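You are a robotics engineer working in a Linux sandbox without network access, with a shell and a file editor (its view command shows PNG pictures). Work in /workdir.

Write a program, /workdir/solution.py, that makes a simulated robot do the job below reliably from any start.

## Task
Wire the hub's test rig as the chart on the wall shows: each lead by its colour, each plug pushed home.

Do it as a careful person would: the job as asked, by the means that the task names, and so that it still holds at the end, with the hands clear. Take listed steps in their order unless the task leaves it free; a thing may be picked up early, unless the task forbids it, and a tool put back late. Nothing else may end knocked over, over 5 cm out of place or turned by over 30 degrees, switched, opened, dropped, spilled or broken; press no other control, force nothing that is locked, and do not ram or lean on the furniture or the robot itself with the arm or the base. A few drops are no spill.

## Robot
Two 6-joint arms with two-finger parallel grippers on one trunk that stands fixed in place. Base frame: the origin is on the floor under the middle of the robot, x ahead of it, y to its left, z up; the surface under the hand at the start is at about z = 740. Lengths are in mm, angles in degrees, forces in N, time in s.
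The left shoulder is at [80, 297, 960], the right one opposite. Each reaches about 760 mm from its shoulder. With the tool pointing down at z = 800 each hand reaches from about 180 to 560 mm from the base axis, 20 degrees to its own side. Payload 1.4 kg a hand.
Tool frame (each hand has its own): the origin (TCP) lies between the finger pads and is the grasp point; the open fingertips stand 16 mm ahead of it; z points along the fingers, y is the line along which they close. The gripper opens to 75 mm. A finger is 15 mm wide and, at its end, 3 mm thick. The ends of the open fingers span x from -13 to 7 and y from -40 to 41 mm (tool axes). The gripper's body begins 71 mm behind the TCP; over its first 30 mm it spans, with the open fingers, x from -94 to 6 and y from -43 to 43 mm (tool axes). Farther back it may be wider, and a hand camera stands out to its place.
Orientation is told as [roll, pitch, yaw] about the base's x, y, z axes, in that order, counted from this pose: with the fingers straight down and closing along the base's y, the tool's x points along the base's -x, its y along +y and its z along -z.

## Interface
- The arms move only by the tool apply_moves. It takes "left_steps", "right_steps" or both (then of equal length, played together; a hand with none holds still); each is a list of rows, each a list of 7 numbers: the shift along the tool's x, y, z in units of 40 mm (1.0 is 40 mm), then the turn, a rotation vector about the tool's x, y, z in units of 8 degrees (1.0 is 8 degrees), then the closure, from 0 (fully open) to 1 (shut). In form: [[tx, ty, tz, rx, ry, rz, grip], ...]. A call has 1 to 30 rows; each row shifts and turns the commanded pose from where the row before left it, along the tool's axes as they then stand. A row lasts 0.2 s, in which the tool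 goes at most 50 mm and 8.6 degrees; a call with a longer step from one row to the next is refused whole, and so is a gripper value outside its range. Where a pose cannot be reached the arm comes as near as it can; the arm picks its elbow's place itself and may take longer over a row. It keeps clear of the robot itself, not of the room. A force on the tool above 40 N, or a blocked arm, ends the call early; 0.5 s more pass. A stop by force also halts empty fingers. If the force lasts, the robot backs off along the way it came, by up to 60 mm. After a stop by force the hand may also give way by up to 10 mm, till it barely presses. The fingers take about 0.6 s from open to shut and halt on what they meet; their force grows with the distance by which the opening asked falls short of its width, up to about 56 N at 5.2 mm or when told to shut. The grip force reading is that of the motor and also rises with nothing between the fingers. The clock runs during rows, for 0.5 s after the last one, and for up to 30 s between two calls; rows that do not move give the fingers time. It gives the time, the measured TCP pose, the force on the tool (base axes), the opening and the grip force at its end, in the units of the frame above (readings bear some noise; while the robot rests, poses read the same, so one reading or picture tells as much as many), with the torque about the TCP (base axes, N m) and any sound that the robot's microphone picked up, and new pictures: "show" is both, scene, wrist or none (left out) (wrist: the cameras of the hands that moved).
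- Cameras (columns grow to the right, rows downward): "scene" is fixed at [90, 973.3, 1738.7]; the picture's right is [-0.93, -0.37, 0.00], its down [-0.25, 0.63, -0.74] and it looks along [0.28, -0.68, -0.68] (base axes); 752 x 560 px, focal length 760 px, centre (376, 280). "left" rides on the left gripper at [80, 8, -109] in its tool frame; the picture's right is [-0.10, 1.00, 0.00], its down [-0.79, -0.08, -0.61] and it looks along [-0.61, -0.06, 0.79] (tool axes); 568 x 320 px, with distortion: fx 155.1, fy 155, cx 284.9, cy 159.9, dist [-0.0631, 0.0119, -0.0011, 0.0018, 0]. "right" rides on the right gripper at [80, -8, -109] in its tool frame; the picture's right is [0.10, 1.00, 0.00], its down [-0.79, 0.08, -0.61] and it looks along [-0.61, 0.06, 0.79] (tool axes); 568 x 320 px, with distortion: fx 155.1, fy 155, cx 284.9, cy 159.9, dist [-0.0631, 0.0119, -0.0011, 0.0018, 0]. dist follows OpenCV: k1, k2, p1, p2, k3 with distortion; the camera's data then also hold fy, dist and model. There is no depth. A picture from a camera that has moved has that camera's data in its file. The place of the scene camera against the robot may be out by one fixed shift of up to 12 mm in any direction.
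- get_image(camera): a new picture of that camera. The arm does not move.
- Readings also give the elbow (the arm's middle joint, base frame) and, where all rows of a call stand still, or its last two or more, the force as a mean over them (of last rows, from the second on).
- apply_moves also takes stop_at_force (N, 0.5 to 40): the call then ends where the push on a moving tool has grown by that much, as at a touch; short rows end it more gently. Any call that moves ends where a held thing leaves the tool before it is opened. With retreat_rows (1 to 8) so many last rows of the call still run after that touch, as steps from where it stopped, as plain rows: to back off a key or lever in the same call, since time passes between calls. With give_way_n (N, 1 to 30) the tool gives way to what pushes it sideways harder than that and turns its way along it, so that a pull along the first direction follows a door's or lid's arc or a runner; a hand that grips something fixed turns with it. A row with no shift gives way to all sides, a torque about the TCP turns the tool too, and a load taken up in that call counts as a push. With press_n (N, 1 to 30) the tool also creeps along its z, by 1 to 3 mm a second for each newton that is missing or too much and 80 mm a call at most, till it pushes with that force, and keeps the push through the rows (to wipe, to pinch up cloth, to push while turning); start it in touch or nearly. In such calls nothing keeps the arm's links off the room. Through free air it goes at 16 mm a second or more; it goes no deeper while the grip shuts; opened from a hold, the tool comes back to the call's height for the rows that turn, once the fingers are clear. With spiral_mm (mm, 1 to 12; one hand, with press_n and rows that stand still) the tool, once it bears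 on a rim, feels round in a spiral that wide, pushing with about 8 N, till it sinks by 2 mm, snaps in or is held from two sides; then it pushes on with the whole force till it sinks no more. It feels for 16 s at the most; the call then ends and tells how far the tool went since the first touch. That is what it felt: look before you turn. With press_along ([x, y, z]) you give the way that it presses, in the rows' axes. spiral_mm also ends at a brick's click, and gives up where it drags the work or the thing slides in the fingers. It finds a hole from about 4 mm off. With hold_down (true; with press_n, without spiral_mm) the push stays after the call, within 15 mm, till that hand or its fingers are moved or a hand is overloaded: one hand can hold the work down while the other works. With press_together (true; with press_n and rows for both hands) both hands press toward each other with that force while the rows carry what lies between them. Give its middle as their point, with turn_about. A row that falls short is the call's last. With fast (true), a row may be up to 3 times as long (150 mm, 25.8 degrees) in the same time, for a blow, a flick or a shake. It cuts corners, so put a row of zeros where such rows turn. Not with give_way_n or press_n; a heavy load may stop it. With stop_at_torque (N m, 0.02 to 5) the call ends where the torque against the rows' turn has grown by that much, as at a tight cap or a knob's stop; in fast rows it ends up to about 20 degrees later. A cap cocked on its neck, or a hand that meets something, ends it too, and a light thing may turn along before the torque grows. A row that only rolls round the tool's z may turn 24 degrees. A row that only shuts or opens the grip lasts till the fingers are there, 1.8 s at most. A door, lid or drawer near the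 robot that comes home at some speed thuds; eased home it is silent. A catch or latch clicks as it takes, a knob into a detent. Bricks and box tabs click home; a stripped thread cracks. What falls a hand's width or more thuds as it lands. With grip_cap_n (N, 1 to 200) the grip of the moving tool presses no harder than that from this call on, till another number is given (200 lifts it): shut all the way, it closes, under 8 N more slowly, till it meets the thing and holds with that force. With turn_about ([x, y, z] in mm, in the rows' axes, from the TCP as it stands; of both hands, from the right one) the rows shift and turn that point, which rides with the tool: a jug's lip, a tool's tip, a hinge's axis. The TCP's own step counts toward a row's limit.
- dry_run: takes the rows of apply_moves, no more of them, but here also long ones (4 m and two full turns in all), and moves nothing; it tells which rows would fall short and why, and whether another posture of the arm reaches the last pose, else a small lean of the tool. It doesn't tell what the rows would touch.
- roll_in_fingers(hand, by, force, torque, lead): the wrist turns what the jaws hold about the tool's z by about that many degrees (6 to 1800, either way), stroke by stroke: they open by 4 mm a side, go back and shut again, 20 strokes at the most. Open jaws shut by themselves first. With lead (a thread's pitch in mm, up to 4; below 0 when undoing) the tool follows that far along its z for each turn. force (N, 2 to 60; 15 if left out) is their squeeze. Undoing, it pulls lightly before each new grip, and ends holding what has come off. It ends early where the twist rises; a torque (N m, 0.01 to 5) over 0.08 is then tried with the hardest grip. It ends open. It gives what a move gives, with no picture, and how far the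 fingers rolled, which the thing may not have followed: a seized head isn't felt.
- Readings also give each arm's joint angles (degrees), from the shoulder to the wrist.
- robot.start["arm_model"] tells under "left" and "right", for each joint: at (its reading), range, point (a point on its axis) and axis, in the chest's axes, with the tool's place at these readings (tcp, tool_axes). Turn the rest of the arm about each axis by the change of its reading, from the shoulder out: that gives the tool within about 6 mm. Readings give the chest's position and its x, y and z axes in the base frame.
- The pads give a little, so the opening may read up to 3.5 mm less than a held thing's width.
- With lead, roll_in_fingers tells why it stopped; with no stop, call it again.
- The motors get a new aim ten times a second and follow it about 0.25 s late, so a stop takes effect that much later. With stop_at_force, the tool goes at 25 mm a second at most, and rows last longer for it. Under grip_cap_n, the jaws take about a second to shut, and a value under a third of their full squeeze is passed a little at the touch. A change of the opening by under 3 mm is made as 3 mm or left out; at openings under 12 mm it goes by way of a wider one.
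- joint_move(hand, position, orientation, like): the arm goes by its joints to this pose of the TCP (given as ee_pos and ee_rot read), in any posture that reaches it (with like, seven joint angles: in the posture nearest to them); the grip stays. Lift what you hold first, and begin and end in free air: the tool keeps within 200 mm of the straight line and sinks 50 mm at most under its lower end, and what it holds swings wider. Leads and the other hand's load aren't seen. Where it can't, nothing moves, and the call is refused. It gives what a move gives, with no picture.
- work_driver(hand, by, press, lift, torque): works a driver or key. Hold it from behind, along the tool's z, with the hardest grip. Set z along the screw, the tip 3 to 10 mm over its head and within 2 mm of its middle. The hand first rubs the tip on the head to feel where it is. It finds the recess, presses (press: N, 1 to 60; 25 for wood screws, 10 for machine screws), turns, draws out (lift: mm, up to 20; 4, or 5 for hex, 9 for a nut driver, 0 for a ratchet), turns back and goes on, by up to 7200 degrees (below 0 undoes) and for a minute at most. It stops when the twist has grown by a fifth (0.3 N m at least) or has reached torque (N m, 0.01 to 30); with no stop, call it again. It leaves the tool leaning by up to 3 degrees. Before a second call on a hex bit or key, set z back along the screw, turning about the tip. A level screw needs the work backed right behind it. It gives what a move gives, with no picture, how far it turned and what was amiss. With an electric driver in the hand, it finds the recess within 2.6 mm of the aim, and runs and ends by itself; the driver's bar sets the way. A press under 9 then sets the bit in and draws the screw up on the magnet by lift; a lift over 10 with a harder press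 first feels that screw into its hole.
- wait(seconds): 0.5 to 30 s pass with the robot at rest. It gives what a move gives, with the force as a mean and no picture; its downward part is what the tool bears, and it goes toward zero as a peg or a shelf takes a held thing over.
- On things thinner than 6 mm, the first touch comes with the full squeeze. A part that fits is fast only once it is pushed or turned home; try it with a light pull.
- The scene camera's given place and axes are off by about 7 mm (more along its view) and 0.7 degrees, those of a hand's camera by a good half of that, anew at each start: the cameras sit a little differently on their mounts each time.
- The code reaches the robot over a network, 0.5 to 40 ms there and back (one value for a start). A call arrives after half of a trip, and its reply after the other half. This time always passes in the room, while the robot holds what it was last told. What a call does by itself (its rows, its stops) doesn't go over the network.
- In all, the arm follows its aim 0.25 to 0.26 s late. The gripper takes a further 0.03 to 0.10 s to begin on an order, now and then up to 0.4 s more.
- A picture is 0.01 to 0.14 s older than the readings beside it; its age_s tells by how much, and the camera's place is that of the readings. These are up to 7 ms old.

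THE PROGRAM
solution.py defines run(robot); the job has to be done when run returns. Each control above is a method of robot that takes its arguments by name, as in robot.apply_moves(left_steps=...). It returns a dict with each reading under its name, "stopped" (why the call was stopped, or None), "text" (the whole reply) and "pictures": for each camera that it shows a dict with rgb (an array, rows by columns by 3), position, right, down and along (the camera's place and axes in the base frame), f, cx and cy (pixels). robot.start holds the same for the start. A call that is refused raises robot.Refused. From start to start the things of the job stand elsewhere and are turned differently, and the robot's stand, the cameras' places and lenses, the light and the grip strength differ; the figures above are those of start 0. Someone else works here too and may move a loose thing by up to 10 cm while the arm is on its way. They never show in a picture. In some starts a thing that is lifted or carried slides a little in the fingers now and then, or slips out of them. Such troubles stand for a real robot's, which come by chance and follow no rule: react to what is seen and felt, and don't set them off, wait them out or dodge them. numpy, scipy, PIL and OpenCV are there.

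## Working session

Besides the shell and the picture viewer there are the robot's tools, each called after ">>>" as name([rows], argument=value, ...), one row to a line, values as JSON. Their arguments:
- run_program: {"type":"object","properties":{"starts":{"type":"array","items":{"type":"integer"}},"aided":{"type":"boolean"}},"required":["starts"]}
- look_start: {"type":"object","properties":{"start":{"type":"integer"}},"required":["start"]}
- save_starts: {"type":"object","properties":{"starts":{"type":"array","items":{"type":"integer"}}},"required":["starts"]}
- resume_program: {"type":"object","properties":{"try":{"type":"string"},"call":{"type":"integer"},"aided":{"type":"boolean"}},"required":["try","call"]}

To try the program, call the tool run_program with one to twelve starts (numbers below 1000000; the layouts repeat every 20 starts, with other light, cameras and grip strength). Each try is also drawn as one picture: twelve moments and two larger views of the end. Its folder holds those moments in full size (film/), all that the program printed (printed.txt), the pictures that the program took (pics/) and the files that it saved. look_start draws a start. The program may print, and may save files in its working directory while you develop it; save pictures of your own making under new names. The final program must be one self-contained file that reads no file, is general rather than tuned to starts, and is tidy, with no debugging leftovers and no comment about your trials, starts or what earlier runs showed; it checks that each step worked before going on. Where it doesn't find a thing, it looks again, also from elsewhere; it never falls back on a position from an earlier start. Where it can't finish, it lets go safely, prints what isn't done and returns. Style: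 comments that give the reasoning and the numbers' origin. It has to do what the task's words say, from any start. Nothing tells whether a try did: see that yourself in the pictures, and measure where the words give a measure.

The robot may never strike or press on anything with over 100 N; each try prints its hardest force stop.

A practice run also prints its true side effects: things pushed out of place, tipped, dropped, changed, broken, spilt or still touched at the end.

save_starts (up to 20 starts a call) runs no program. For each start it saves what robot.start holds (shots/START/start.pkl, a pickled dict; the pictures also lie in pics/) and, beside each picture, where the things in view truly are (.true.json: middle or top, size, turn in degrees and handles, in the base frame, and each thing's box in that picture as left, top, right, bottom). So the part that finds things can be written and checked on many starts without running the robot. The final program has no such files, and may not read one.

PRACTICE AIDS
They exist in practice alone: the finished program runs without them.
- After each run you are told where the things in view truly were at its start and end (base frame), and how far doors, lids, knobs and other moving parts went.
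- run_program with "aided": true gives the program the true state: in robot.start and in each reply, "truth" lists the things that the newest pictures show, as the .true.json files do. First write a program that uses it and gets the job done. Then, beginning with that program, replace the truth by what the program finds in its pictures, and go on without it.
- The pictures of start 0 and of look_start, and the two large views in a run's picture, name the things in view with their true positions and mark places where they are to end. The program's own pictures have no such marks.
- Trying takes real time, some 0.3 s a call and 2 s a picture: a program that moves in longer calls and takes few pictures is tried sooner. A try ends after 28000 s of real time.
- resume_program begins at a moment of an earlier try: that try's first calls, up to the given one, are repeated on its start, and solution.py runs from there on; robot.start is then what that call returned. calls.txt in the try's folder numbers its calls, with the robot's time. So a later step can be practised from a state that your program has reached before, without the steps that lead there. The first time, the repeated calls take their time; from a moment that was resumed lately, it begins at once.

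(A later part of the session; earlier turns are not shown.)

View /workdir/dev/b.png

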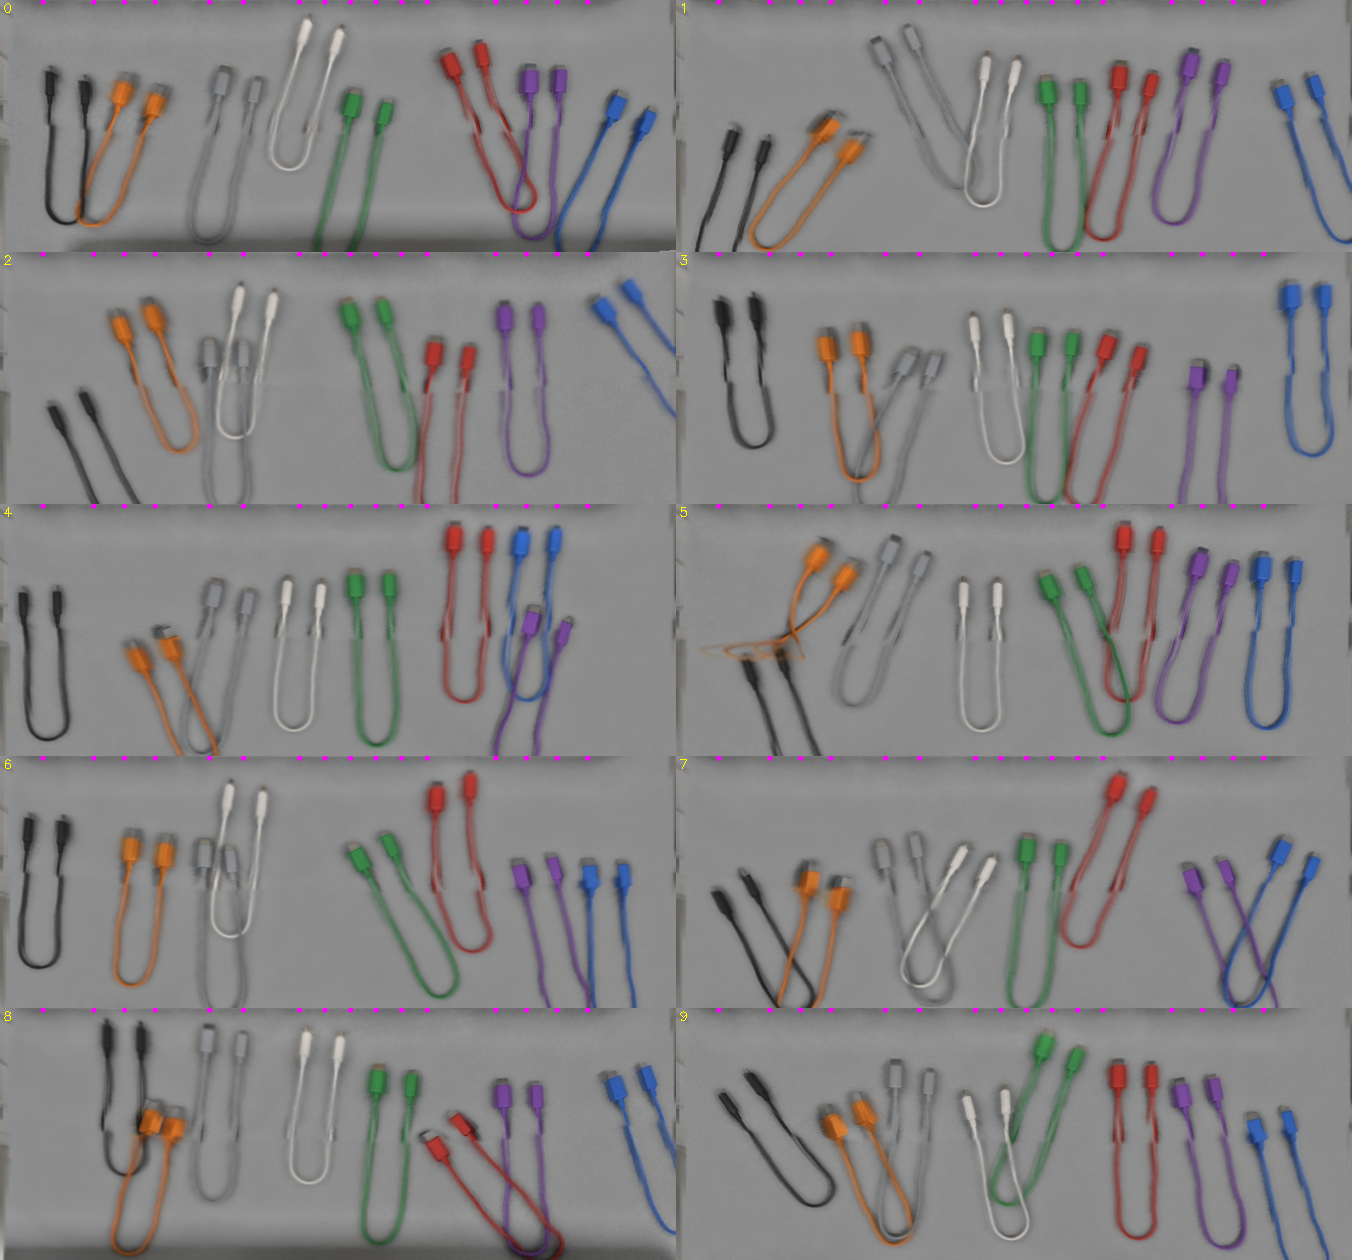

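View /workdir/dev/a.png

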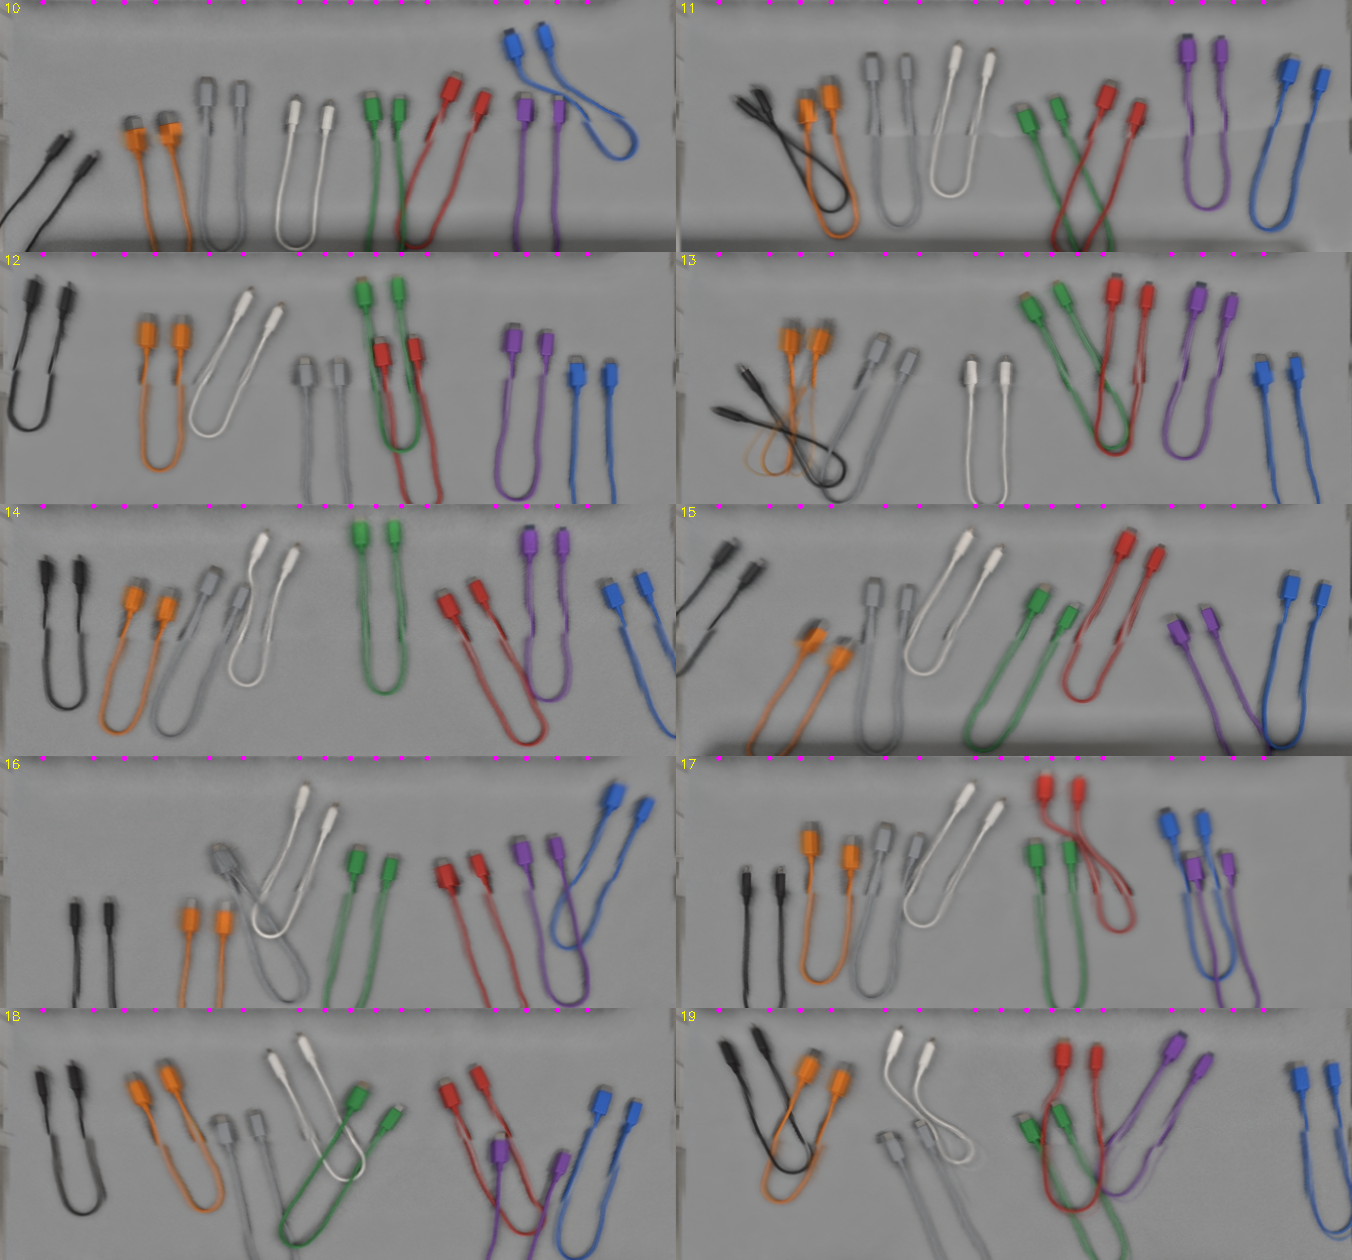

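```bash
cd /workdir/dev; cat pushes.py; python pushes.py 019 fail 1 3 4 5 8 10 12 14 15 17 18 19 | cut -c1-260 | head -70
```

```text
from data import *
import re
KC={n.replace(' ','_'):c for c,ss in C.CHART.items() for n in ss}
kinds=sys.argv[2].split(',')
for s in sys.argv[3:]:
    run=f'{sys.argv[1]}_start{s}'; N=notes(run); L=open(f'/workdir/runs/{run}/out.txt').read().split('\n')
    byn={k['n']:k for k in N}
    for i,l in enumerate(L):
        m=re.match(r'(\d+) TRY (\S+) (\S+) (\S+)',l)
        if not m or m[3] not in kinds and kinds!=['fail']: continue
        col=KC[m[2]]; out=''; res='?'
        for x in L[i+1:]:
            w=x.split()
            if len(w)<2: break
            f=lambda: [float(a) for a in re.findall(r'-?\d+\.\d*',x.split(None,2)[2])]
            if w[1]=='slid': v=f(); out+=f' slid z{v[2]:.1f} p{v[4]:.0f}'
            if w[1]=='touch': out=out.split(' |')[0]
            if w[1] in('probe','push'):
                v=f(); k=byn[int(w[0])]; tr=[t for t in k['truth'] or [] if col in t['name'] and 'plug' in t['name']]; tt=''
                if tr:
                    P=C.carry(k['rig']@k['tool'],[0,0,12]); t=min(tr,key=lambda t:np.linalg.norm(np.array(t['centre'])-P))
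                    tt=f" T(x{t['centre'][0]%50:.0f} z{t['centre'][2]-788:.0f} y{(t['yaw']+180)%180-90:.0f} p{90-t.get('tilt',0)})"
                out+=f" | {w[1][:2]} {v[0]:.1f},{v[1]:.1f},{v[2]:.1f} r{v[3]:.0f},{v[4]:.0f},{v[5]:.0f}"+tt
            if w[1] in('DONE','FAILED'): res=w[1][0]; break
        if kinds!=['fail'] or res=='F' or out.count('pu')>1: print(f'{res} {s}:{m[1]} {m[2][:9]} d{m[4]}{out}')
F 1:461 hub_5_V d0.07 slid z-0.6 p2 | pr 1.5,0.2,-1.4 r-1,-2,-1 T(x22 z-2 y1 p-5) | pu 2.8,0.3,-1.4 r-1,-2,-1 T(x23 z-2 y1 p-6) | pu 2.9,0.3,-1.4 r-1,-2,-1 T(x23 z-2 y0 p-6)
F 1:511 hub_5_V d0.07 slid z-0.2 p1 | pr 2.1,0.4,-0.8 r-0,-1,-0 T(x22 z-2 y1 p-4) | pu 3.4,0.4,-0.8 r-0,-1,-1 T(x24 z-2 y1 p-5) | pu 3.5,0.3,-0.8 r-1,-1,-1 T(x24 z-2 y1 p-5)
F 3:145 hub_2 d0.07 slid z1.0 p-5 | pr 4.7,0.6,1.3 r0,-3,-0 T(x21 z-1 y0 p-2) | pu 8.8,0.4,1.4 r0,-3,-0 T(x25 z-1 y0 p-3) | pu 9.0,0.4,1.5 r0,-3,-0 T(x25 z-1 y0 p-3)
F 3:401 computer_ d0.07 slid z0.6 p-4 | pr 2.1,0.3,0.1 r-1,-2,-0 T(x23 z-1 y-1 p-3) | pu 4.0,0.2,0.1 r-1,-2,-0 T(x25 z-1 y-1 p-3) | pu 5.5,0.2,0.2 r-1,-2,-1 T(x26 z-1 y-1 p-3)
F 3:722 hub_1 d0.14 slid z1.4 p-4
F 3:747 hub_1 d0.00 slid z1.2 p0 | pr 1.5,-0.0,-0.3 r0,-1,-0 | pu 1.6,0.1,-0.2 r-1,0,0 | pu -3.8,-10.5,-2.5 r-2,2,-1
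F 3:798 hub_1 d0.07 slid z-0.2 p0 | pr 2.9,0.0,3.1 r-0,-1,-0 | pu 3.2,-0.0,2.9 r-0,-1,-0 | pu 3.4,-0.0,3.0 r-0,-1,-1
F 4:175 hub_4 d0.14 slid z1.5 p-4
F 4:335 hub_3 d0.14 slid z0.2 p-1 | pr 2.9,0.3,-0.1 r0,-2,0 | pu 3.1,0.5,-0.1 r-0,-2,1 | pu 2.9,0.4,-0.0 r-1,-1,1
F 5:408 computer_ d0.00 slid z-0.1 p-4 | pr 4.0,0.4,0.3 r0,-2,0 T(x23 z-1 y0 p-2) | pu 8.0,0.3,0.5 r0,-2,-0 T(x27 z-1 y0 p-2) | pu 8.2,0.3,0.7 r0,-3,0 T(x27 z-1 y0 p-3)
F 8:237 hub_4 d0.00 slid z0.4 p-3 | pr 0.6,0.6,2.7 r-0,0,-0 | pu 0.6,0.6,2.7 r-0,-0,-0 | pu -0.4,0.2,2.9 r0,1,0
F 8:432 network_L d0.00 slid z0.1 p-1 | pr 1.3,0.1,-0.8 r-0,1,-0 T(x21 z2 y0 p5) | pu 4.3,0.3,-1.0 r-0,1,0 T(x24 z2 y0 p5) | pu 4.5,0.3,-1.1 r-0,1,0 T(x25 z2 y0 p5)
D 8:580 supply_5_ d0.07 slid z-0.7 p-1 | pr 2.3,0.2,-1.0 r-1,-2,0 T(x22 z-2 y0 p-4) | pu 3.7,0.2,-0.9 r-1,-1,0 T(x23 z-2 y0 p-4) | pu 8.3,0.2,0.1 r-1,-2,0 T(x28 z-1 y0 p-2)
F 8:749 hub_4 d0.14 slid z0.4 p-4 | pr 1.6,0.4,1.5 r-1,1,1 | pu 1.7,0.5,1.3 r-1,2,1 | pu -0.3,-0.2,1.4 r-1,4,1
F 10:512 supply_5_ d0.07 slid z1.1 p-5 | pr 0.5,0.1,-1.1 r-1,-4,0 T(x21 z-3 y0 p-7) | pu 1.9,-0.2,-2.1 r-1,-3,-0 T(x23 z-3 y1 p-9) | pu 2.0,-0.2,-2.4 r-2,-3,-0 T(x23 z-4 y1 p-10)
F 12:156 hub_2 d0.07 slid z1.8 p-3 | pr 1.2,0.1,-0.1 r0,-1,0 T(x21 z-1 y1 p-1) | pu 3.9,0.2,0.0 r0,-1,0 T(x24 z0 y1 p-1) | pu 5.6,0.3,0.1 r0,-1,0 T(x26 z0 y1 p-2)
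D 12:209 hub_4 d0.14 slid z1.2 p-1 | pr 0.2,1.1,-0.1 r-0,1,1 | pu 0.4,1.1,-0.1 r-0,2,1 | pu 6.7,1.0,-0.2 r1,1,1
F 12:728 supply_12 d0.00 slid z0.7 p-0
F 14:400 computer_ d0.07 slid z-0.4 p-2 | pr 0.8,0.0,0.8 r-0,0,0 T(x21 z2 y0 p4) | pu 4.7,-0.0,0.7 r-0,-0,-0 T(x25 z1 y0 p4) | pu 6.7,-0.0,0.5 r-0,-0,-0 T(x27 z1 y0 p3)
D 14:431 computer_ d0.07 slid z-0.6 p-1 | pr 3.7,0.3,-0.4 r0,-1,0 T(x23 z-1 y0 p-2) | pu 5.8,0.2,-0.2 r0,-2,0 T(x25 z-1 y0 p-2) | pu 9.8,0.1,0.5 r0,-2,0 T(x29 z-1 y0 p-2)
D 14:564 hub_5_V d0.14 slid z-0.9 p-0 | pr 4.5,0.2,-0.3 r-1,-2,0 T(x22 z-2 y1 p-4) | pu 6.0,0.3,-0.2 r-1,-2,0 T(x24 z-2 y1 p-4) | pu 10.4,0.5,0.8 r-1,-3,0 T(x28 z-1 y1 p-3)
F 15:330 network_L d0.07 slid z0.8 p-1 | pr 3.0,0.3,0.4 r1,-2,0 T(x23 z-1 y0 p-2) | pu 4.9,0.3,0.4 r1,-2,1 T(x25 z-1 y0 p-2) | pu 6.9,0.2,0.5 r0,-2,1 T(x27 z-1 y0 p-2)
D 15:543 computer_ d0.07 slid z0.9 p3 | pr 1.0,0.1,-1.3 r0,-2,0 T(x22 z-2 y-1 p-5) | pu 2.3,0.0,-1.4 r0,-2,0 T(x24 z-2 y-1 p-5) | pu 6.4,0.1,0.2 r0,-3,0 T(x28 z-1 y0 p-2)
F 17:297 tester_D d0.07 slid z1.5 p1 | pr -0.2,0.9,2.7 r1,2,0 | pu 0.4,0.8,2.6 r1,2,0 | pu -12.7,2.5,-3.4 r1,6,0
F 17:396 tester_D d0.00 slid z-2.8 p4 | pr -3.0,0.2,1.1 r1,1,-0
D 17:503 network_L d0.14 slid z2.1 p-3 | pr 2.3,-0.2,0.3 r-0,-2,-1 T(x23 z-1 y-1 p-2) | pu 4.5,-0.3,0.6 r-0,-3,-1 T(x26 z-1 y-1 p-2) | pu 8.4,-0.2,0.8 r-0,-4,-1 T(x29 z-1 y-1 p-3)
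F 17:540 computer_ d0.14 slid z0.0 p-1 | pr 2.2,-0.1,0.5 r-1,-3,-1 T(x24 z-1 y-1 p-2) | pu 3.9,0.0,0.6 r-1,-3,-2 T(x25 z-1 y-2 p-3) | pu 4.0,0.0,0.6 r-1,-3,-2 T(x25 z-1 y-2 p-2)
F 17:579 computer_ d0.00 slid z1.5 p-2
F 17:603 computer_ d0.07 slid z1.0 p-4 | pr -0.1,0.0,0.2 r-2,-4,-1 T(x20 z-2 y-1 p-5) | pu 1.5,0.0,0.3 r-1,-4,-2 T(x22 z-2 y-2 p-5) | pu 2.1,0.1,0.4 r-2,-5,-2 T(x23 z-2 y-3 p-5)
D 17:640 computer_ d0.14 slid z-0.6 p-1 | pr 2.4,0.1,0.1 r-1,-2,-0 T(x23 z-1 y-1 p-3) | pu 5.2,0.1,0.1 r-0,-2,-1 T(x26 z-1 y-1 p-3) | pu 9.2,0.0,0.9 r-0,-2,-1 T(x29 z0 y-1 p-1)
F 18:157 hub_2 d0.07 slid z-0.1 p-1
F 18:489 network_L d0.00 slid z-0.0 p-1 | pr 3.9,0.1,0.6 r1,-2,-0 T(x23 z-1 y0 p-2) | pu 5.7,-0.2,0.6 r1,-2,-0 T(x25 z-1 y0 p-2) | pu 7.4,-0.2,0.7 r0,-3,0 T(x26 z-1 y0 p-3)
F 18:518 network_L d0.07 slid z0.2 p-1 | pr 4.5,0.1,0.4 r0,-2,-0 T(x24 z-1 y0 p-2) | pu 6.3,-0.0,0.5 r0,-2,0 T(x25 z-1 y0 p-2) | pu 7.8,0.1,0.7 r0,-2,0 T(x27 z-1 y0 p-2)
F 18:545 network_L d0.00 slid z0.1 p-0 | pr 3.8,0.5,0.2 r0,-3,0 T(x23 z-1 y0 p-2) | pu 5.5,0.3,0.2 r0,-3,0 T(x25 z-1 y0 p-2) | pu 5.5,0.3,0.2 r0,-3,1 T(x25 z-1 y1 p-2)
F 18:572 network_L d0.00 slid z0.9 p-1 | pr 3.8,-0.1,0.6 r1,-2,0 T(x23 z-1 y1 p-2) | pu 5.6,-0.1,0.6 r1,-2,1 T(x25 z-1 y1 p-2) | pu 5.7,-0.0,0.7 r1,-2,1 T(x25 z-1 y1 p-2)
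F 18:635 computer_ d0.14 slid z0.0 p-0 | pr 0.1,0.1,1.9 r-0,1,0 T(x21 z5 y0 p14) | pu 1.0,0.1,1.8 r-1,2,1 T(x22 z5 y1 p15) | pu -0.8,0.1,2.1 r-1,3,1 T(x20 z6 y1 p15)
F 18:742 computer_ d0.00 slid z0.1 p-2 | pr 2.3,0.5,-0.3 r0,-2,-0 T(x23 z-1 y0 p-3) | pu 3.9,0.4,-0.2 r0,-2,-0 T(x25 z-1 y0 p-3) | pu 5.1,0.4,-0.2 r0,-2,0 T(x26 z-1 y0 p-3)
F 19:164 tester_A d0.07 slid z1.4 p-7
```

```bash
cd /workdir/dev; python story.py 019 1 3 8 10 | cut -c1-170
```

```text
== 1
38 hub4/ (-69,-557,-13) ROOM:red35 R[-13/25] c0.9 g14.7 >(-120,-564,-13)
51 tA/ (-101,-425,2) ROOM:red18 R[-13/25] c1.0 g11.1 >(-127,-418,2)
64 hub2/ (-102,-386,2)
68 hub1/ (-83,-472,-5) R g14.7 t tp t t tpP! DONE@120
120 tC (-92,-515,-47) R g11.1 tpP! DONE@145
142 tA/ (-127,-418,6) R g11.1 tpP! DONE@168
162 hub2 (-103,-381,48) R g14.7 tpP! DONE@193
185 hub4/ (-118,-562,-10) R g14.7 tp tpP! DONE@225
215 tB (-93,-598,-49) R g11.1 tpP! DONE@250
238 hub3/ (-107,-661,19) R g14.7 tpP! DONE@274
258 tD (-110,-686,-72) R g11.1 tpP! DONE@302
283 pc12V/ (-158,-18,-18) ROOM:orange11 L[-13/25] c1.0 g8.6 >(-113,10,-18)
300 sup12V/ (-168,-63,-37) ROOM:orange4 L[-13/25] c0.9 g8.6 >(-134,-91,-35)
313 netLAN/ (-148,-132,-38) L g12.6 tpP! DONE@360
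335 pcLAN (-171,-163,-86) L g12.8 tp tpP! DONE@396
368 sup5V/ (-73,-315,-8) ROOM:grey15 L[-13/25] c0.9 g8.6 >(-99,-322,-8)
381 hub5V/ (-84,-346,-1)
385 hubHOST/ (-37,-223,23) R g11.1 tpP! DONE@441
409 pcUSB (-56,-186,32) L g14.7 tpP! DONE@471
432 sup5V/ (-93,-323,-7) L g8.4 tpP! DONE@493
453 hub5V (-86,-355,-52) L g8.2 t tpPP FAIL(g8.4) >(-80,-374,0)^
501 hub5V (-92,-386,-53) L g8.4 tpPP FAIL(g8.4) >(-65,-338,0)^
534 hub5V (-63,-346,-34) L g8.4 tpP! DONE@608
560 sup12V/ (-132,-92,-35) L g8.2 tpP! DONE@635 | 613 NOTFOUND black | 663 NOTFOUND black | 713 NOTFOUND black | 763 NOTFOUND black CAP
== 3
38 tA/ (-99,-417,-6) ROOM:red13 R[-13/25] c1.1 g11.2 >(-113,-403,-6)
51 tC/ (-116,-497,-17) R g11.2 tp tpP! DONE@82
85 hub1 (-103,-452,52) R g14.7 tpP! DONE@106
108 tA/ (-114,-402,-2) R g11.2 t tpP! DONE@135
137 hub2 (-101,-370,53) R g14.7 t tpPP FAIL(g14.7) >(-110,-404,0)^
175 hub2 (-90,-378,44) R g14.7 tpP! DONE@207
206 hub4/ (-139,-564,-4) R g14.7 tpP! DONE@232
229 tB (-144,-611,-68) R g11.2 tp tpP! DONE@263
259 hub3/ (-45,-673,2) R c0.7 g14.7 tpP! DONE@287
281 tD (-61,-685,-61) R g11.2 tp tpP! DONE@316
311 pc12V/ (-63,-2,6) ROOM:orange18 L[-13/25] c1.1 g8.3 >(-64,-79,6)
324 pc12V/ (-68,-41,22) ROOM:orange27 L[-13/25] c0.9 g8.6 >(-99,22,22)
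337 sup12V/ (-83,-72,-21) ROOM:orange10 L[-13/25] c1.2 g8.6 >(-57,-93,-21)
354 pc12V/ (-97,27,55) ROOM:orange9 L[-13/25] c0.9 g8.6 >(-99,-64,35)
367 sup12V/ (-82,-96,13)
371 netLAN/ (-107,-126,9) L g12.8 tpP! DONE@402
395 pcLAN (-90,-178,-34) L g12.8 tpPP FAIL(g12.8) >(-65,-60,0)^
421 pcLAN (-57,-64,2) L g12.8 tpP! DONE@459
446 sup5V/ (-83,-300,6) ROOM:grey20 L[-13/25] c0.9 g8.5 >(-106,-314,6)
459 hubHOST/ (-135,-248,-54) L g11.2 t t tpP! DONE@520 | 536 NOTFOUND grey
540 sup5V/ (-107,-311,7) L g8.3 tpP! DONE@571
563 hub5V (-86,-349,-53) L g8.3 tpP! DONE@599
590 sup12V/ (-59,-113,-10) L g8.6 tpP! DONE@622
613 pc12V (-87,-55,79) L g8.6 tpP! DONE@646 | 647 GONE hub 1 | 647 GONE tester C
655 tC/ (-72,-547,16) R c1.6 g11.0 t tpP! DONE@697
682 hub1 (-24,-376,38) R[-44/25] c2.7 g0.0h2 >(-65,-362,20)^
697 hub1 (-28,-378,41) R[-56/25] c2.9 g0.0 >(-65,-362,20)^
716 hub1 (-100,-355,59) R g15.2 t FAIL(g15.0) >(-65,-362,0)^
737 hub1 (-68,-352,56) R g15.0 t tpP <770  the force on the tool>P FAIL(g14.9) >(-80,-350,0)^
779 hub1 (-86,-342,64) R HIGH <786 reach>
790 hub1 (-75,-350,47) R g15.0 t tp tpPP FAIL(g14.9) >(-95,-362,0)^ CAP
== 8
38 hub4/ (-95,-541,4) ROOM:red24 R[-13/25] c1.1 g14.8 >(-120,-555,4)
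51 tB/ (-97,-581,1)
55 hub2/ (-78,-395,-5) ROOM:red11 R[-13/25] c1.0 g14.8 >(-106,-367,-5)
68 tA/ (-82,-434,-5) ROOM:red37 R[-13/25] c1.0 g11.0 >(-106,-399,-5)
81 hub2/ (-105,-366,1)
85 tC/ (-132,-484,35) R g11.3 tpP! DONE@113
108 hub1 (-158,-455,49) R g14.8 tpP! DONE@138
132 tA/ (-105,-398,-2) R g11.3 tpP! DONE@166
158 hub2 (-108,-358,55) R g14.8 tpP! DONE@195
186 hub4/ (-103,-575,-66) R c1.0 HIGH
196 hub4/ (-84,-544,-44) R c1.6 HIGH
206 hub4/ (-65,-534,-36) R c1.6 g14.8h3 >(-65,-464,-20)^
231 hub4 (-52,-466,-4) R g14.8 tpPP FAIL(g14.8) >(-95,-380,0)^
270 tB/ (-55,-568,-42) R c1.6 g11.3 t tp tpP! DONE@330
311 hub4 (-97,-366,39) R c0.5 g16.2
323 hub4 (-103,-372,41) R c0.7 g15.7
335 hub4 (-109,-376,45) R c1.6 g16.5
347 hub4 (-111,-380,48) R c1.5 g16.5h3
361 hub4 (-108,-381,49) R[-68/25r] c1.4 g1.2 >(-168,-377,118)^?
374 hub3/ (-87,-671,20) R g14.8 tpP! DONE@441
397 tD (-90,-692,-68) R g11.0 tpP! DONE@467
422 sup12V/ (-31,-115,1)
426 netLAN/ (-125,-129,-18) L g12.8 tpP <445  the arm was blocked; >P FAIL(g12.8) >(-65,0,0)^
454 netLAN/ (-63,1,1) L g12.8 tpP! DONE@535
481 pcLAN (-134,-155,-73) L g12.8 t tpP! DONE@566
510 pc12V/ (-30,-76,0)
514 sup5V/ (-34,-311,-8) ROOM:grey34 L[-13/25] c0.9 g8.7 >(-106,-318,-8)
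527 hub5V/ (-68,-345,13)
531 hubHOST/ (-36,-234,-6) L g11.3 tpP! DONE@607
552 pcUSB (-31,-193,23) L g14.8 tpP! DONE@630
574 sup5V/ (-100,-307,11) L g8.4 tpPP! DONE@656
598 hub5V (-73,-353,-47) L g8.4 tpP! DONE@681
623 sup12V/ (-32,-115,2) L[-44/25] c1.1 g1.4 >(-65,-125,2)
636 sup12V/ (-61,-132,-8) L g8.4 tpP! DONE@717
660 pc12V (-40,-74,34) L g8.7 tpP! DONE@741
699 hub4 (-111,-381,60) R[-44/25] c1.9 g0.0 >(-95,-379,20)^
714 hub4 (-110,-390,56) R g15.7h3
728 hub4 (-105,-390,58) R[-44/25] c1.6 g0.0 >(-95,-380,20)^
741 hub4 (-108,-391,58) R c1.9 g15.1 tpP <765  the force on the tool>P FAIL(g14.8) >(-80,-452,0)^ CAP
== 10
38 tD/ (-35,-588,18) ROOM:red19 R c1.0 g11.3 >(-50,-644,18)
51 hub3/ (-53,-557,24) ROOM:red38 R[-13/25] c1.0 g14.8 >(-57,-606,24)
64 hub2/ (-120,-386,8)
68 hub1/ (-97,-485,-22) R g14.8 t t tpP! DONE@123
125 tC (-114,-526,-55) R g11.3 tp tpP! DONE@155
155 tA/ (-121,-419,-2) R g11.3 tp tp tpP! DONE@198
197 hub2 (-120,-379,60) R g14.8 t tpP! DONE@231
231 hub4/ (-121,-567,-1) R g14.8 tpP! DONE@255
253 tB (-124,-614,-60) R g11.3 tp tp tpP! DONE@294
292 hub3/ (-58,-607,20) R g14.8 tpP! DONE@319
314 tD (-48,-649,-67) R[-44/25] c1.2 g0.8 >(-65,-641,-20)
329 tD (-92,-655,-76) R g11.3 tp tp tpP! DONE@373
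368 pc12V/ (-164,-27,-37) ROOM:orange16 L[-13/25] c0.9 g8.6 >(-141,1,-35)
381 netLAN/ (-156,-107,10) L[-13/10] c1.1 g12.9 >(-80,-37,10)
396 netLAN/ (-79,-39,4) L g12.9 tpP! DONE@429
419 pcLAN (-139,-161,-78) L g12.9 tpP! DONE@458
445 sup5V/ (-123,-298,-9) ROOM:grey5 L[-13/25] c1.0 g8.6 >(-120,-312,-9)
458 hubHOST/ (-104,-232,-1) L g11.3 tpP! DONE@495
481 pcUSB (-103,-186,49) L g14.8 tpP! DONE@521
506 sup5V/ (-122,-312,-10) L g8.6 tpPP FAIL(g8.2) >(-65,-236,0)^
535 sup5V/ (-65,-239,-5) L g8.6 tpP! DONE@580
559 hub5V (-131,-356,-71) L g8.6 tpP! DONE@603
584 sup12V/ (-187,-60,-44) L[-13/10] c1.0 g8.6 >(-80,-130,-20)
599 sup12V/ (-82,-130,-19) L g8.2 tpP! DONE@646 | 650 NOTFOUND black | 700 NOTFOUND black | 750 NOTFOUND black | 800 NOTFOUND black CAP
```

```bash
cd /workdir/dev; cat gm.py plugs.py; grep -h "spots\|NOT FOUND" ../runs/019_start1/out.txt | tail -22 | head -6 | cut -c1-220;  grep -h "spots grey\|NOT FOUND" ../runs/019_start3/out.txt | tail -5 | cut -c1-220; grep -h "spots grey\|NOT FOUND" ../runs/019_start19/out.txt | cut -c1-220 | head -12; grep -h "spots black\|NOT FOUND" ../runs/019_start10/out.txt | cut -c1-220 | sed -n 4,9p
```

```text
from data import *
# gm.py batch colour cols start:n ... : the map of the hover views that end at call n, and one colour's share
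ims=[]
for a in sys.argv[4:]:
    s,n=a.split(':'); n=int(n); V=views(f'{sys.argv[1]}_start{s}',['hover','search'],n-3,n)
    B=C.Bench().add(V); m=B.total[...,:3]/(B.weight[...,None]+1e-9); im=np.clip(np.exp(m)*140,0,255).astype(np.uint8)
    c=int(np.clip(50-np.mean([v.tool[1,3] for v in V]),120,795-120))
    if sys.argv[2]!='-':
        sh=np.repeat((B.share(sys.argv[2])*255).astype(np.uint8)[...,None],3,2); ims.append(label(np.vstack([im[:200,c-120:c+120],sh[:200,c-120:c+120]]),a))
    else: ims.append(label(im[:220,c-120:c+120],a))
save('a',grid(ims,int(sys.argv[3])))
from data import *
import re
# plugs.py batch cols start:n ... : the plug of the SIGHT at call n, in the hover views, turned upright
ims=[]
for a in sys.argv[3:]:
    s,n=a.split(':'); n=int(n); run=f'{sys.argv[1]}_start{s}'
    l=[l for l in open(f'/workdir/runs/{run}/out.txt') if l.startswith(f'{n} SIGHT')][0]
    pl=np.array(re.search(r'\[(.*?)\]',l)[1].split(),float)
    T=C.lying_at(C.PLUGS['wide'],*pl)
    for v in views(run,['hover'],n-3,n):
        A,B=np.meshgrid(np.arange(22,-50,-0.25),np.arange(22,-22,-0.25),indexing='ij')
        px=v.project(C.carry(T,np.stack([A,B,0*A+3],-1))).astype(np.float32)
        ims.append(label(cv2.remap(v.rgb*150/np.percentile(v.grey,80),px[...,0],px[...,1],cv2.INTER_CUBIC),a))
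save('a',grid(ims,int(sys.argv[2])))
534 spots white ((0.92 [ -58. -348.  -34.]))
560 spots black ((0.99 [-108.   10.  -12.]) (0.98 [-130.  -93.  -36.]))
585 spots black ((0.51 [-128.   -8.   75.]))
587 spots black ((0.51 [-128.   -8.   75.]))
595 spots black ((0.54 [-128.   -8.   76.]))
613 spots black ((0.54 [-128.   -8.   76.]))
508 spots grey ()
510 spots grey ()
518 spots grey ((0.14 [-12. -82.   8.]) (-0.04 [ -2. -74.  19.]))
536 spots grey ((0.25 [ -9. -82.   8.]))
536 NOT FOUND grey ((wide (506.00 254.00 752.00) -1.00 62) (narrow (526.00 6.00 788.00) -1.00 90))
34 spots grey ((0.77 [-143. -238.   25.]) (0.66 [-161. -202.   25.]))
455 spots grey ((0.40 [-135. -229.   25.]))
457 spots grey ((0.40 [-135. -229.   25.]))
465 spots grey ((0.39 [-134. -230.   24.]) (0.12 [-141. -212.   32.]) (-0.05 [  -8. -521.    9.]))
483 spots grey ((0.33 [-135. -229.   25.]) (0.12 [-141. -212.   32.]))
483 NOT FOUND grey ((wide (386.00 114.00 744.00) 26.00 90) (narrow (394.00 102.00 743.00) 26.00 90))
655 NOT FOUND black ((round (473.00 297.00 745.00) 257.00 90) (round (528.00 241.00 789.00) 179.00 88))
753 spots grey ((0.56 [-135. -229.   25.]) (0.40 [-144. -215.   20.]))
755 spots grey ((0.56 [-136. -229.   25.]) (0.40 [-144. -215.   20.]))
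763 spots grey ((0.58 [-135. -229.   25.]) (0.40 [-144. -215.   20.]))
773 spots grey ((0.61 [-135. -230.   24.]) (0.39 [-144. -213.   21.]))
775 spots grey ((0.61 [-135. -230.   24.]) (0.39 [-144. -213.   21.]))
584 spots black ((0.99 [-141.   -0.  -31.]) (0.97 [-186.  -61.  -45.]))
597 spots black ((0.97 [ -80. -131.  -19.]))
599 spots black ((0.97 [ -80. -131.  -19.]) (0.88 [-119.   17.   29.]) (0.61 [-178.  -21. -144.]))
622 spots black ((0.38 [-132.   10.   84.]))
624 spots black ((0.38 [-132.   10.   84.]))
632 spots black ((0.34 [-132.   10.   84.]))
```

```bash
cd /workdir/dev; python story.py 019 12 17 18 19 | cut -c1-170
```

```text
== 12
38 hub4/ (-96,-555,-5) ROOM:red16 R[-13/25] c1.0 g14.6 >(-113,-569,-5)
51 hub2/ (-42,-375,9) ROOM:red22 R[-13/25] c0.9 g14.6 >(-50,-319,9)
64 tA/ (-35,-416,6) ROOM:red57 R[-13/25] c0.9 g11.2 >(-50,-353,6)
77 tC/ (-106,-435,11) R g11.2 tpP! DONE@104
100 hub1 (-116,-394,65) R g14.6 tpP! DONE@130
125 tA/ (-49,-352,11) R g11.2 tpP! DONE@157
150 hub2 (-60,-318,23) R g14.9 tpPP FAIL(g14.9) >(-65,-356,0)^
175 hub2 (-70,-346,46) R g14.6 tpP! DONE@217
203 hub4/ (-112,-570,-8) R g14.9 tp tpPP! DONE@255
237 tB (-100,-600,-51) R g11.2 tp tpP! DONE@292
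268 hub3/ (-135,-628,1) R g14.9 tp tpP! DONE@323
298 tD (-143,-666,-76) R g11.2 tpP! DONE@349
321 pc12V/ (-40,9,-13) ROOM:orange4 L[-13/25] c0.9 g8.4 >(-50,-82,-13)
334 pc12V/ (-53,-26,14) ROOM:orange24 L[-13/25] c0.9 g8.7 >(-57,23,14)
347 sup12V/ (-66,-71,-36) ROOM:orange20 L[-13/25] c0.9 g8.7 >(-57,-99,-35)
364 pc12V/ (-58,25,33) ROOM:orange5 L[-13/25] c0.9 g8.7 >(-113,25,33)
377 pc12V/ (-113,26,44) ROOM:orange4 L[-13/25] c0.9 g8.7 >(-148,19,35)
390 netLAN/ (-90,-124,-2) L g12.7 tpP! DONE@447
411 pcLAN (-91,-162,-58) L g12.7 tpP! DONE@473
434 hub5V/ (-71,-278,-27) ROOM:grey54 L[-13/25] c0.9 g8.4 >(-78,-376,-27)
451 sup5V/ (-51,-238,7) ROOM:grey85 L[-13/25] c0.9 g8.7 >(-50,-343,7)
465 pcUSB/ (-136,-308,3) L g14.6h3 >(-80,-238,3)
485 pcUSB/ (-81,-239,7) L g14.9 tpP! DONE@567
508 hubHOST (-150,-379,-64) R[-13/25] c0.9 g11.2 >(-80,-272,-20)
521 hubHOST (-82,-281,-48) R g11.2 tpP! DONE@611
543 sup5V/ (-45,-358,-44) L g8.4 tpP! DONE@640
567 hub5V (-69,-381,-50) L g8.4 t tpP! DONE@672
603 pc12V (-106,-73,-6) L g8.4 tpP! DONE@697 | 659 NOTFOUND black
681 sup12V (-153,22,106) L[-13/25r] c1.1 g8.4 >(-80,-96,55)^
722 sup12V (-91,-44,82) L g8.1 t FAIL(g8.1) >(-110,-148,0)^ CAP | 756 GONE tester A | 756 GONE hub 2
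== 17
38 tD/ (-71,-568,10) ROOM:red15 R[-13/25] c1.2 g11.3 >(-50,-645,10)
55 hub3/ (-71,-526,14) ROOM:red52 R[-13/25] c1.4 g14.8 >(-64,-603,14)
68 tA/ (-105,-412,6) ROOM:red8 R[-13/25] c1.2 g11.3 >(-120,-405,6)
81 tC/ (-32,-424,-3) R g10.9 tpP! DONE@104
104 hub1 (-51,-400,30) R g14.8 tpP! DONE@128
129 tA/ (-120,-405,8) R g10.9 tpP! DONE@154
153 hub2 (-110,-368,54) R g14.8 tpP! DONE@177
176 hub4/ (-124,-556,26) R g14.8 tpP! DONE@210
209 tB (-109,-596,-55) R[-92/25] c1.5 g0.0 >(-125,-569,-20)
222 tB (-134,-577,-30) R g10.9 tpP! DONE@250
249 hub3/ (-76,-617,-63) R g14.8 tpP! DONE@277
278 tD (-121,-574,-110) R[-13/25r] c2.4 g11.3 >(-95,-641,-85)
291 tD (-96,-612,-91) R g10.9 t tp tpP <325  the force on the tool>P FAIL(g10.9) >(-65,-641,0)^
334 tD (-67,-649,-35) R g12.9
346 tD (-67,-651,-39) R[-44/25] c1.2 g1.6 >(-65,-641,-20)
359 tD (-76,-647,-41) R g12.9
371 tD (-76,-648,-47) R[-56/25] c1.3 g0.0 >(-65,-641,-20)
388 tD (-97,-663,-62) R g10.9 t t t tp tp tp tp FAIL(g10.9) >(-65,-629,0)^
460 tD (-62,-637,-21) R g6.2 >(-80,-629,-20)
473 tD (-80,-630,-27) R g12.5
484 pc12V/ (-142,-33,-1) ROOM:orange20 L[-13/25] c0.9 g8.6 >(-92,16,-1)
497 netLAN/ (-95,-107,2) L g12.9 t tpPP! DONE@555
534 pcLAN (-110,-158,-60) L g12.9 t tpPP FAIL(g12.9) >(-65,-48,0)^
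571 pcLAN (-45,-64,-31) L g12.9 t FAIL(g12.9) >(-80,-60,0)^
597 pcLAN (-69,-78,-44) L g12.9 t tpP <623  the force on the tool>P FAIL(g12.9) >(-80,-48,0)^
632 pcLAN (-66,-73,-43) L g12.9 t tpPP! DONE@702
668 hub5V/ (-61,-331,-32) ROOM:grey11 L[-13/25] c1.0 g8.2 >(-78,-373,-32)
681 sup5V/ (-38,-296,-22) ROOM:grey50 L c1.0 g8.2 >(-64,-345,-22)
694 hubHOST/ (-99,-236,-16) R g10.9 tpP! DONE@763
725 pcUSB (-90,-187,48) L g14.8 tpP! DONE@792
748 sup5V/ (-63,-348,-30) L g8.2 tpP! DONE@821 CAP
== 18
39 hub2/ (-99,-375,-29)
44 hub1/ (-95,-474,22) L g15.0 tpP! DONE@78
69 tC (-68,-514,5) R g11.2 tpP! DONE@106
93 tA/ (-124,-416,-35) R g11.2 t tpP! DONE@147
126 hub2 (-98,-391,48) L c0.9 HIGH
136 hub2 (-96,-388,53) L[-44/25] c2.1 g2.3 >(-80,-344,20)^
149 hub2 (-73,-327,61) L g15.0 t FAIL(g14.8) >(-80,-380,0)^
174 hub2 (-70,-384,13) L g15.9
186 hub2 (-74,-387,17) L c1.5 g16.0
198 hub2 (-73,-388,21) L[-56/25] c2.0 g1.6 >(-65,-320,20)
211 hub2 (-76,-314,42) L g14.8 t tp tp tp tp tpP! DONE@312
295 tB (-107,-492,1) R c2.4 g15.0 tpP! DONE@353
327 tB (-177,-627,-80) R[-13/25] c0.9 g11.2 >(-125,-569,-20)
340 tB (-126,-582,-57) R g11.2 tpP! DONE@397
362 hub3/ (-104,-662,-17) R g14.8 t tpP! DONE@427
390 tD (-126,-688,-78) R g11.2 tp tpP! DONE@463
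425 pc12V/ (-81,4,10) ROOM:orange12 L[-13/25] c0.9 g8.5 >(-50,-80,10)
438 pc12V/ (-73,-32,37) ROOM:orange26 L[-13/25] c0.9 g8.6 >(-85,24,35)
451 pc12V/ (-84,26,40) ROOM:orange6 L[-13/25] c0.9 g8.6 >(-57,-65,35)
464 sup12V/ (-49,-87,14)
468 netLAN/ (-94,-109,25) L c1.4 g12.7h3 >(-65,-39,20)
483 netLAN/ (-71,-40,26) L g12.7 tpPP FAIL(g12.7) >(-65,0,0)^
510 netLAN/ (-62,0,8) L g12.7 tpPP FAIL(g12.7) >(-80,0,0)^
539 netLAN/ (-75,1,10) L g12.7 tpPP FAIL(g12.7) >(-65,0,0)^
564 netLAN/ (-62,-1,5) L g12.7 tpPP FAIL(g12.7) >(-80,0,0)^ <587  the force on the tool>
602 netLAN/ (-139,-80,141) L[-44/25r] c1.4 g0.9 >(-95,-10,85)
629 pcLAN/ (-89,-105,-65) L c1.1 g13.3 t tp tp tp t tp tpP <711  the force on the tool>P FAIL(g13.1) >(-80,-48,0)^
734 pcLAN (-77,-55,-28) L g12.7 tpP <759  the arm was blocked; >P FAIL(g12.7) >(-65,-120,0)^ CAP
== 19
38 tB/ (-61,-577,-32) ROOM:red28 R[-13/25] c0.9 g11.2 >(-57,-654,-32)
55 hub4/ (-37,-541,-16) ROOM:red68 R c1.3 g14.8 >(-57,-618,-16)
68 tC/ (-50,-445,-3) R g11.2 t tpP! DONE@96
96 hub1 (-45,-400,21) R g14.8 t t t t t tpP! DONE@149
158 tA/ (-114,-428,23) R c1.4 g11.2 t FAIL(g11.2) >(-65,-533,0)^
180 tA/ (-59,-532,0) R g11.2 tp tpP! DONE@206
211 hub2 (-138,-358,66) R g14.7 tpP! DONE@234
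237 hub4/ (-58,-619,-18) R g14.7 tpP! DONE@260
261 tB (-66,-652,-49) R g11.2 tpP! DONE@284
284 hub3/ (-75,-682,9) R g14.8 tpP! DONE@308
305 tD (-87,-696,-69) R g11.1 tpP! DONE@333
328 pc12V/ (-47,-7,23) ROOM:orange27 L[-13/25] c0.9 g8.6 >(-99,-70,23)
351 pc12V (-64,-57,36) ROOM:orange7 L[-44/25] c1.4 g1.6 >(-64,-71,35)
364 netLAN/ (-80,-120,7) L g12.8 tpP! DONE@393
387 pcLAN (-76,-152,-39) L g12.8 tpP! DONE@417
410 sup5V/ (-33,-212,-21) ROOM:grey80 L c1.0 g8.2 >(-64,-100,-21)
427 hub5V/ (-47,-253,-56) ROOM:grey90 L c1.0 g8.2 >(-57,-351,-35)
440 hub5V/ (-77,-349,-77) ROOM:grey10 L[-13/25] c0.9 g8.2 >(-57,-356,-35) | 483 NOTFOUND grey
487 hub5V/ (-71,-356,-75) L g8.7 tpP! DONE@528
524 sup5V (-92,-146,35) L g8.6 tpP! DONE@553
553 sup12V/ (-153,-39,166) L[-80/25r] c2.6 g8.6
573 pc12V (-72,-69,-12) L g8.2 t t t t t tpP! DONE@623 | 655 NOTFOUND black | 672 GONE hub 1
682 hub1 (-10,-384,17) R[-44/40] c2.7 g1.5 >(-65,-362,17)^
695 hub1 (-73,-360,36) R c1.9 HIGH
705 hub1 (-73,-359,38) R[-44/25] c2.3 HIGH
715 hub1 (-73,-359,38) R[-56/25] c2.5 g2.0 >(-65,-374,20)
728 hub1 (-69,-371,31) R g14.8 tpP! DONE@744
763 hubHOST (-134,-228,26) L c0.6 HIGH
783 hubHOST (-134,-229,25) L[-68/25] c1.3 <788  the held thing left t> g0.0 >(-155,-299,20)
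813 hubHOST (-134,-230,21) L[-44/25] c1.6 g1.5 >(-95,-312,20)^ CAP | 839 GONE hub 2
```

```bash
cd /workdir/dev; python gm.py 019 black 4 1:585 10:622 12:629 19:627; cp a.png b.png; python gm.py 019 grey 4 3:508 19:455 19:753 19:807
```

```text
(no output)
```

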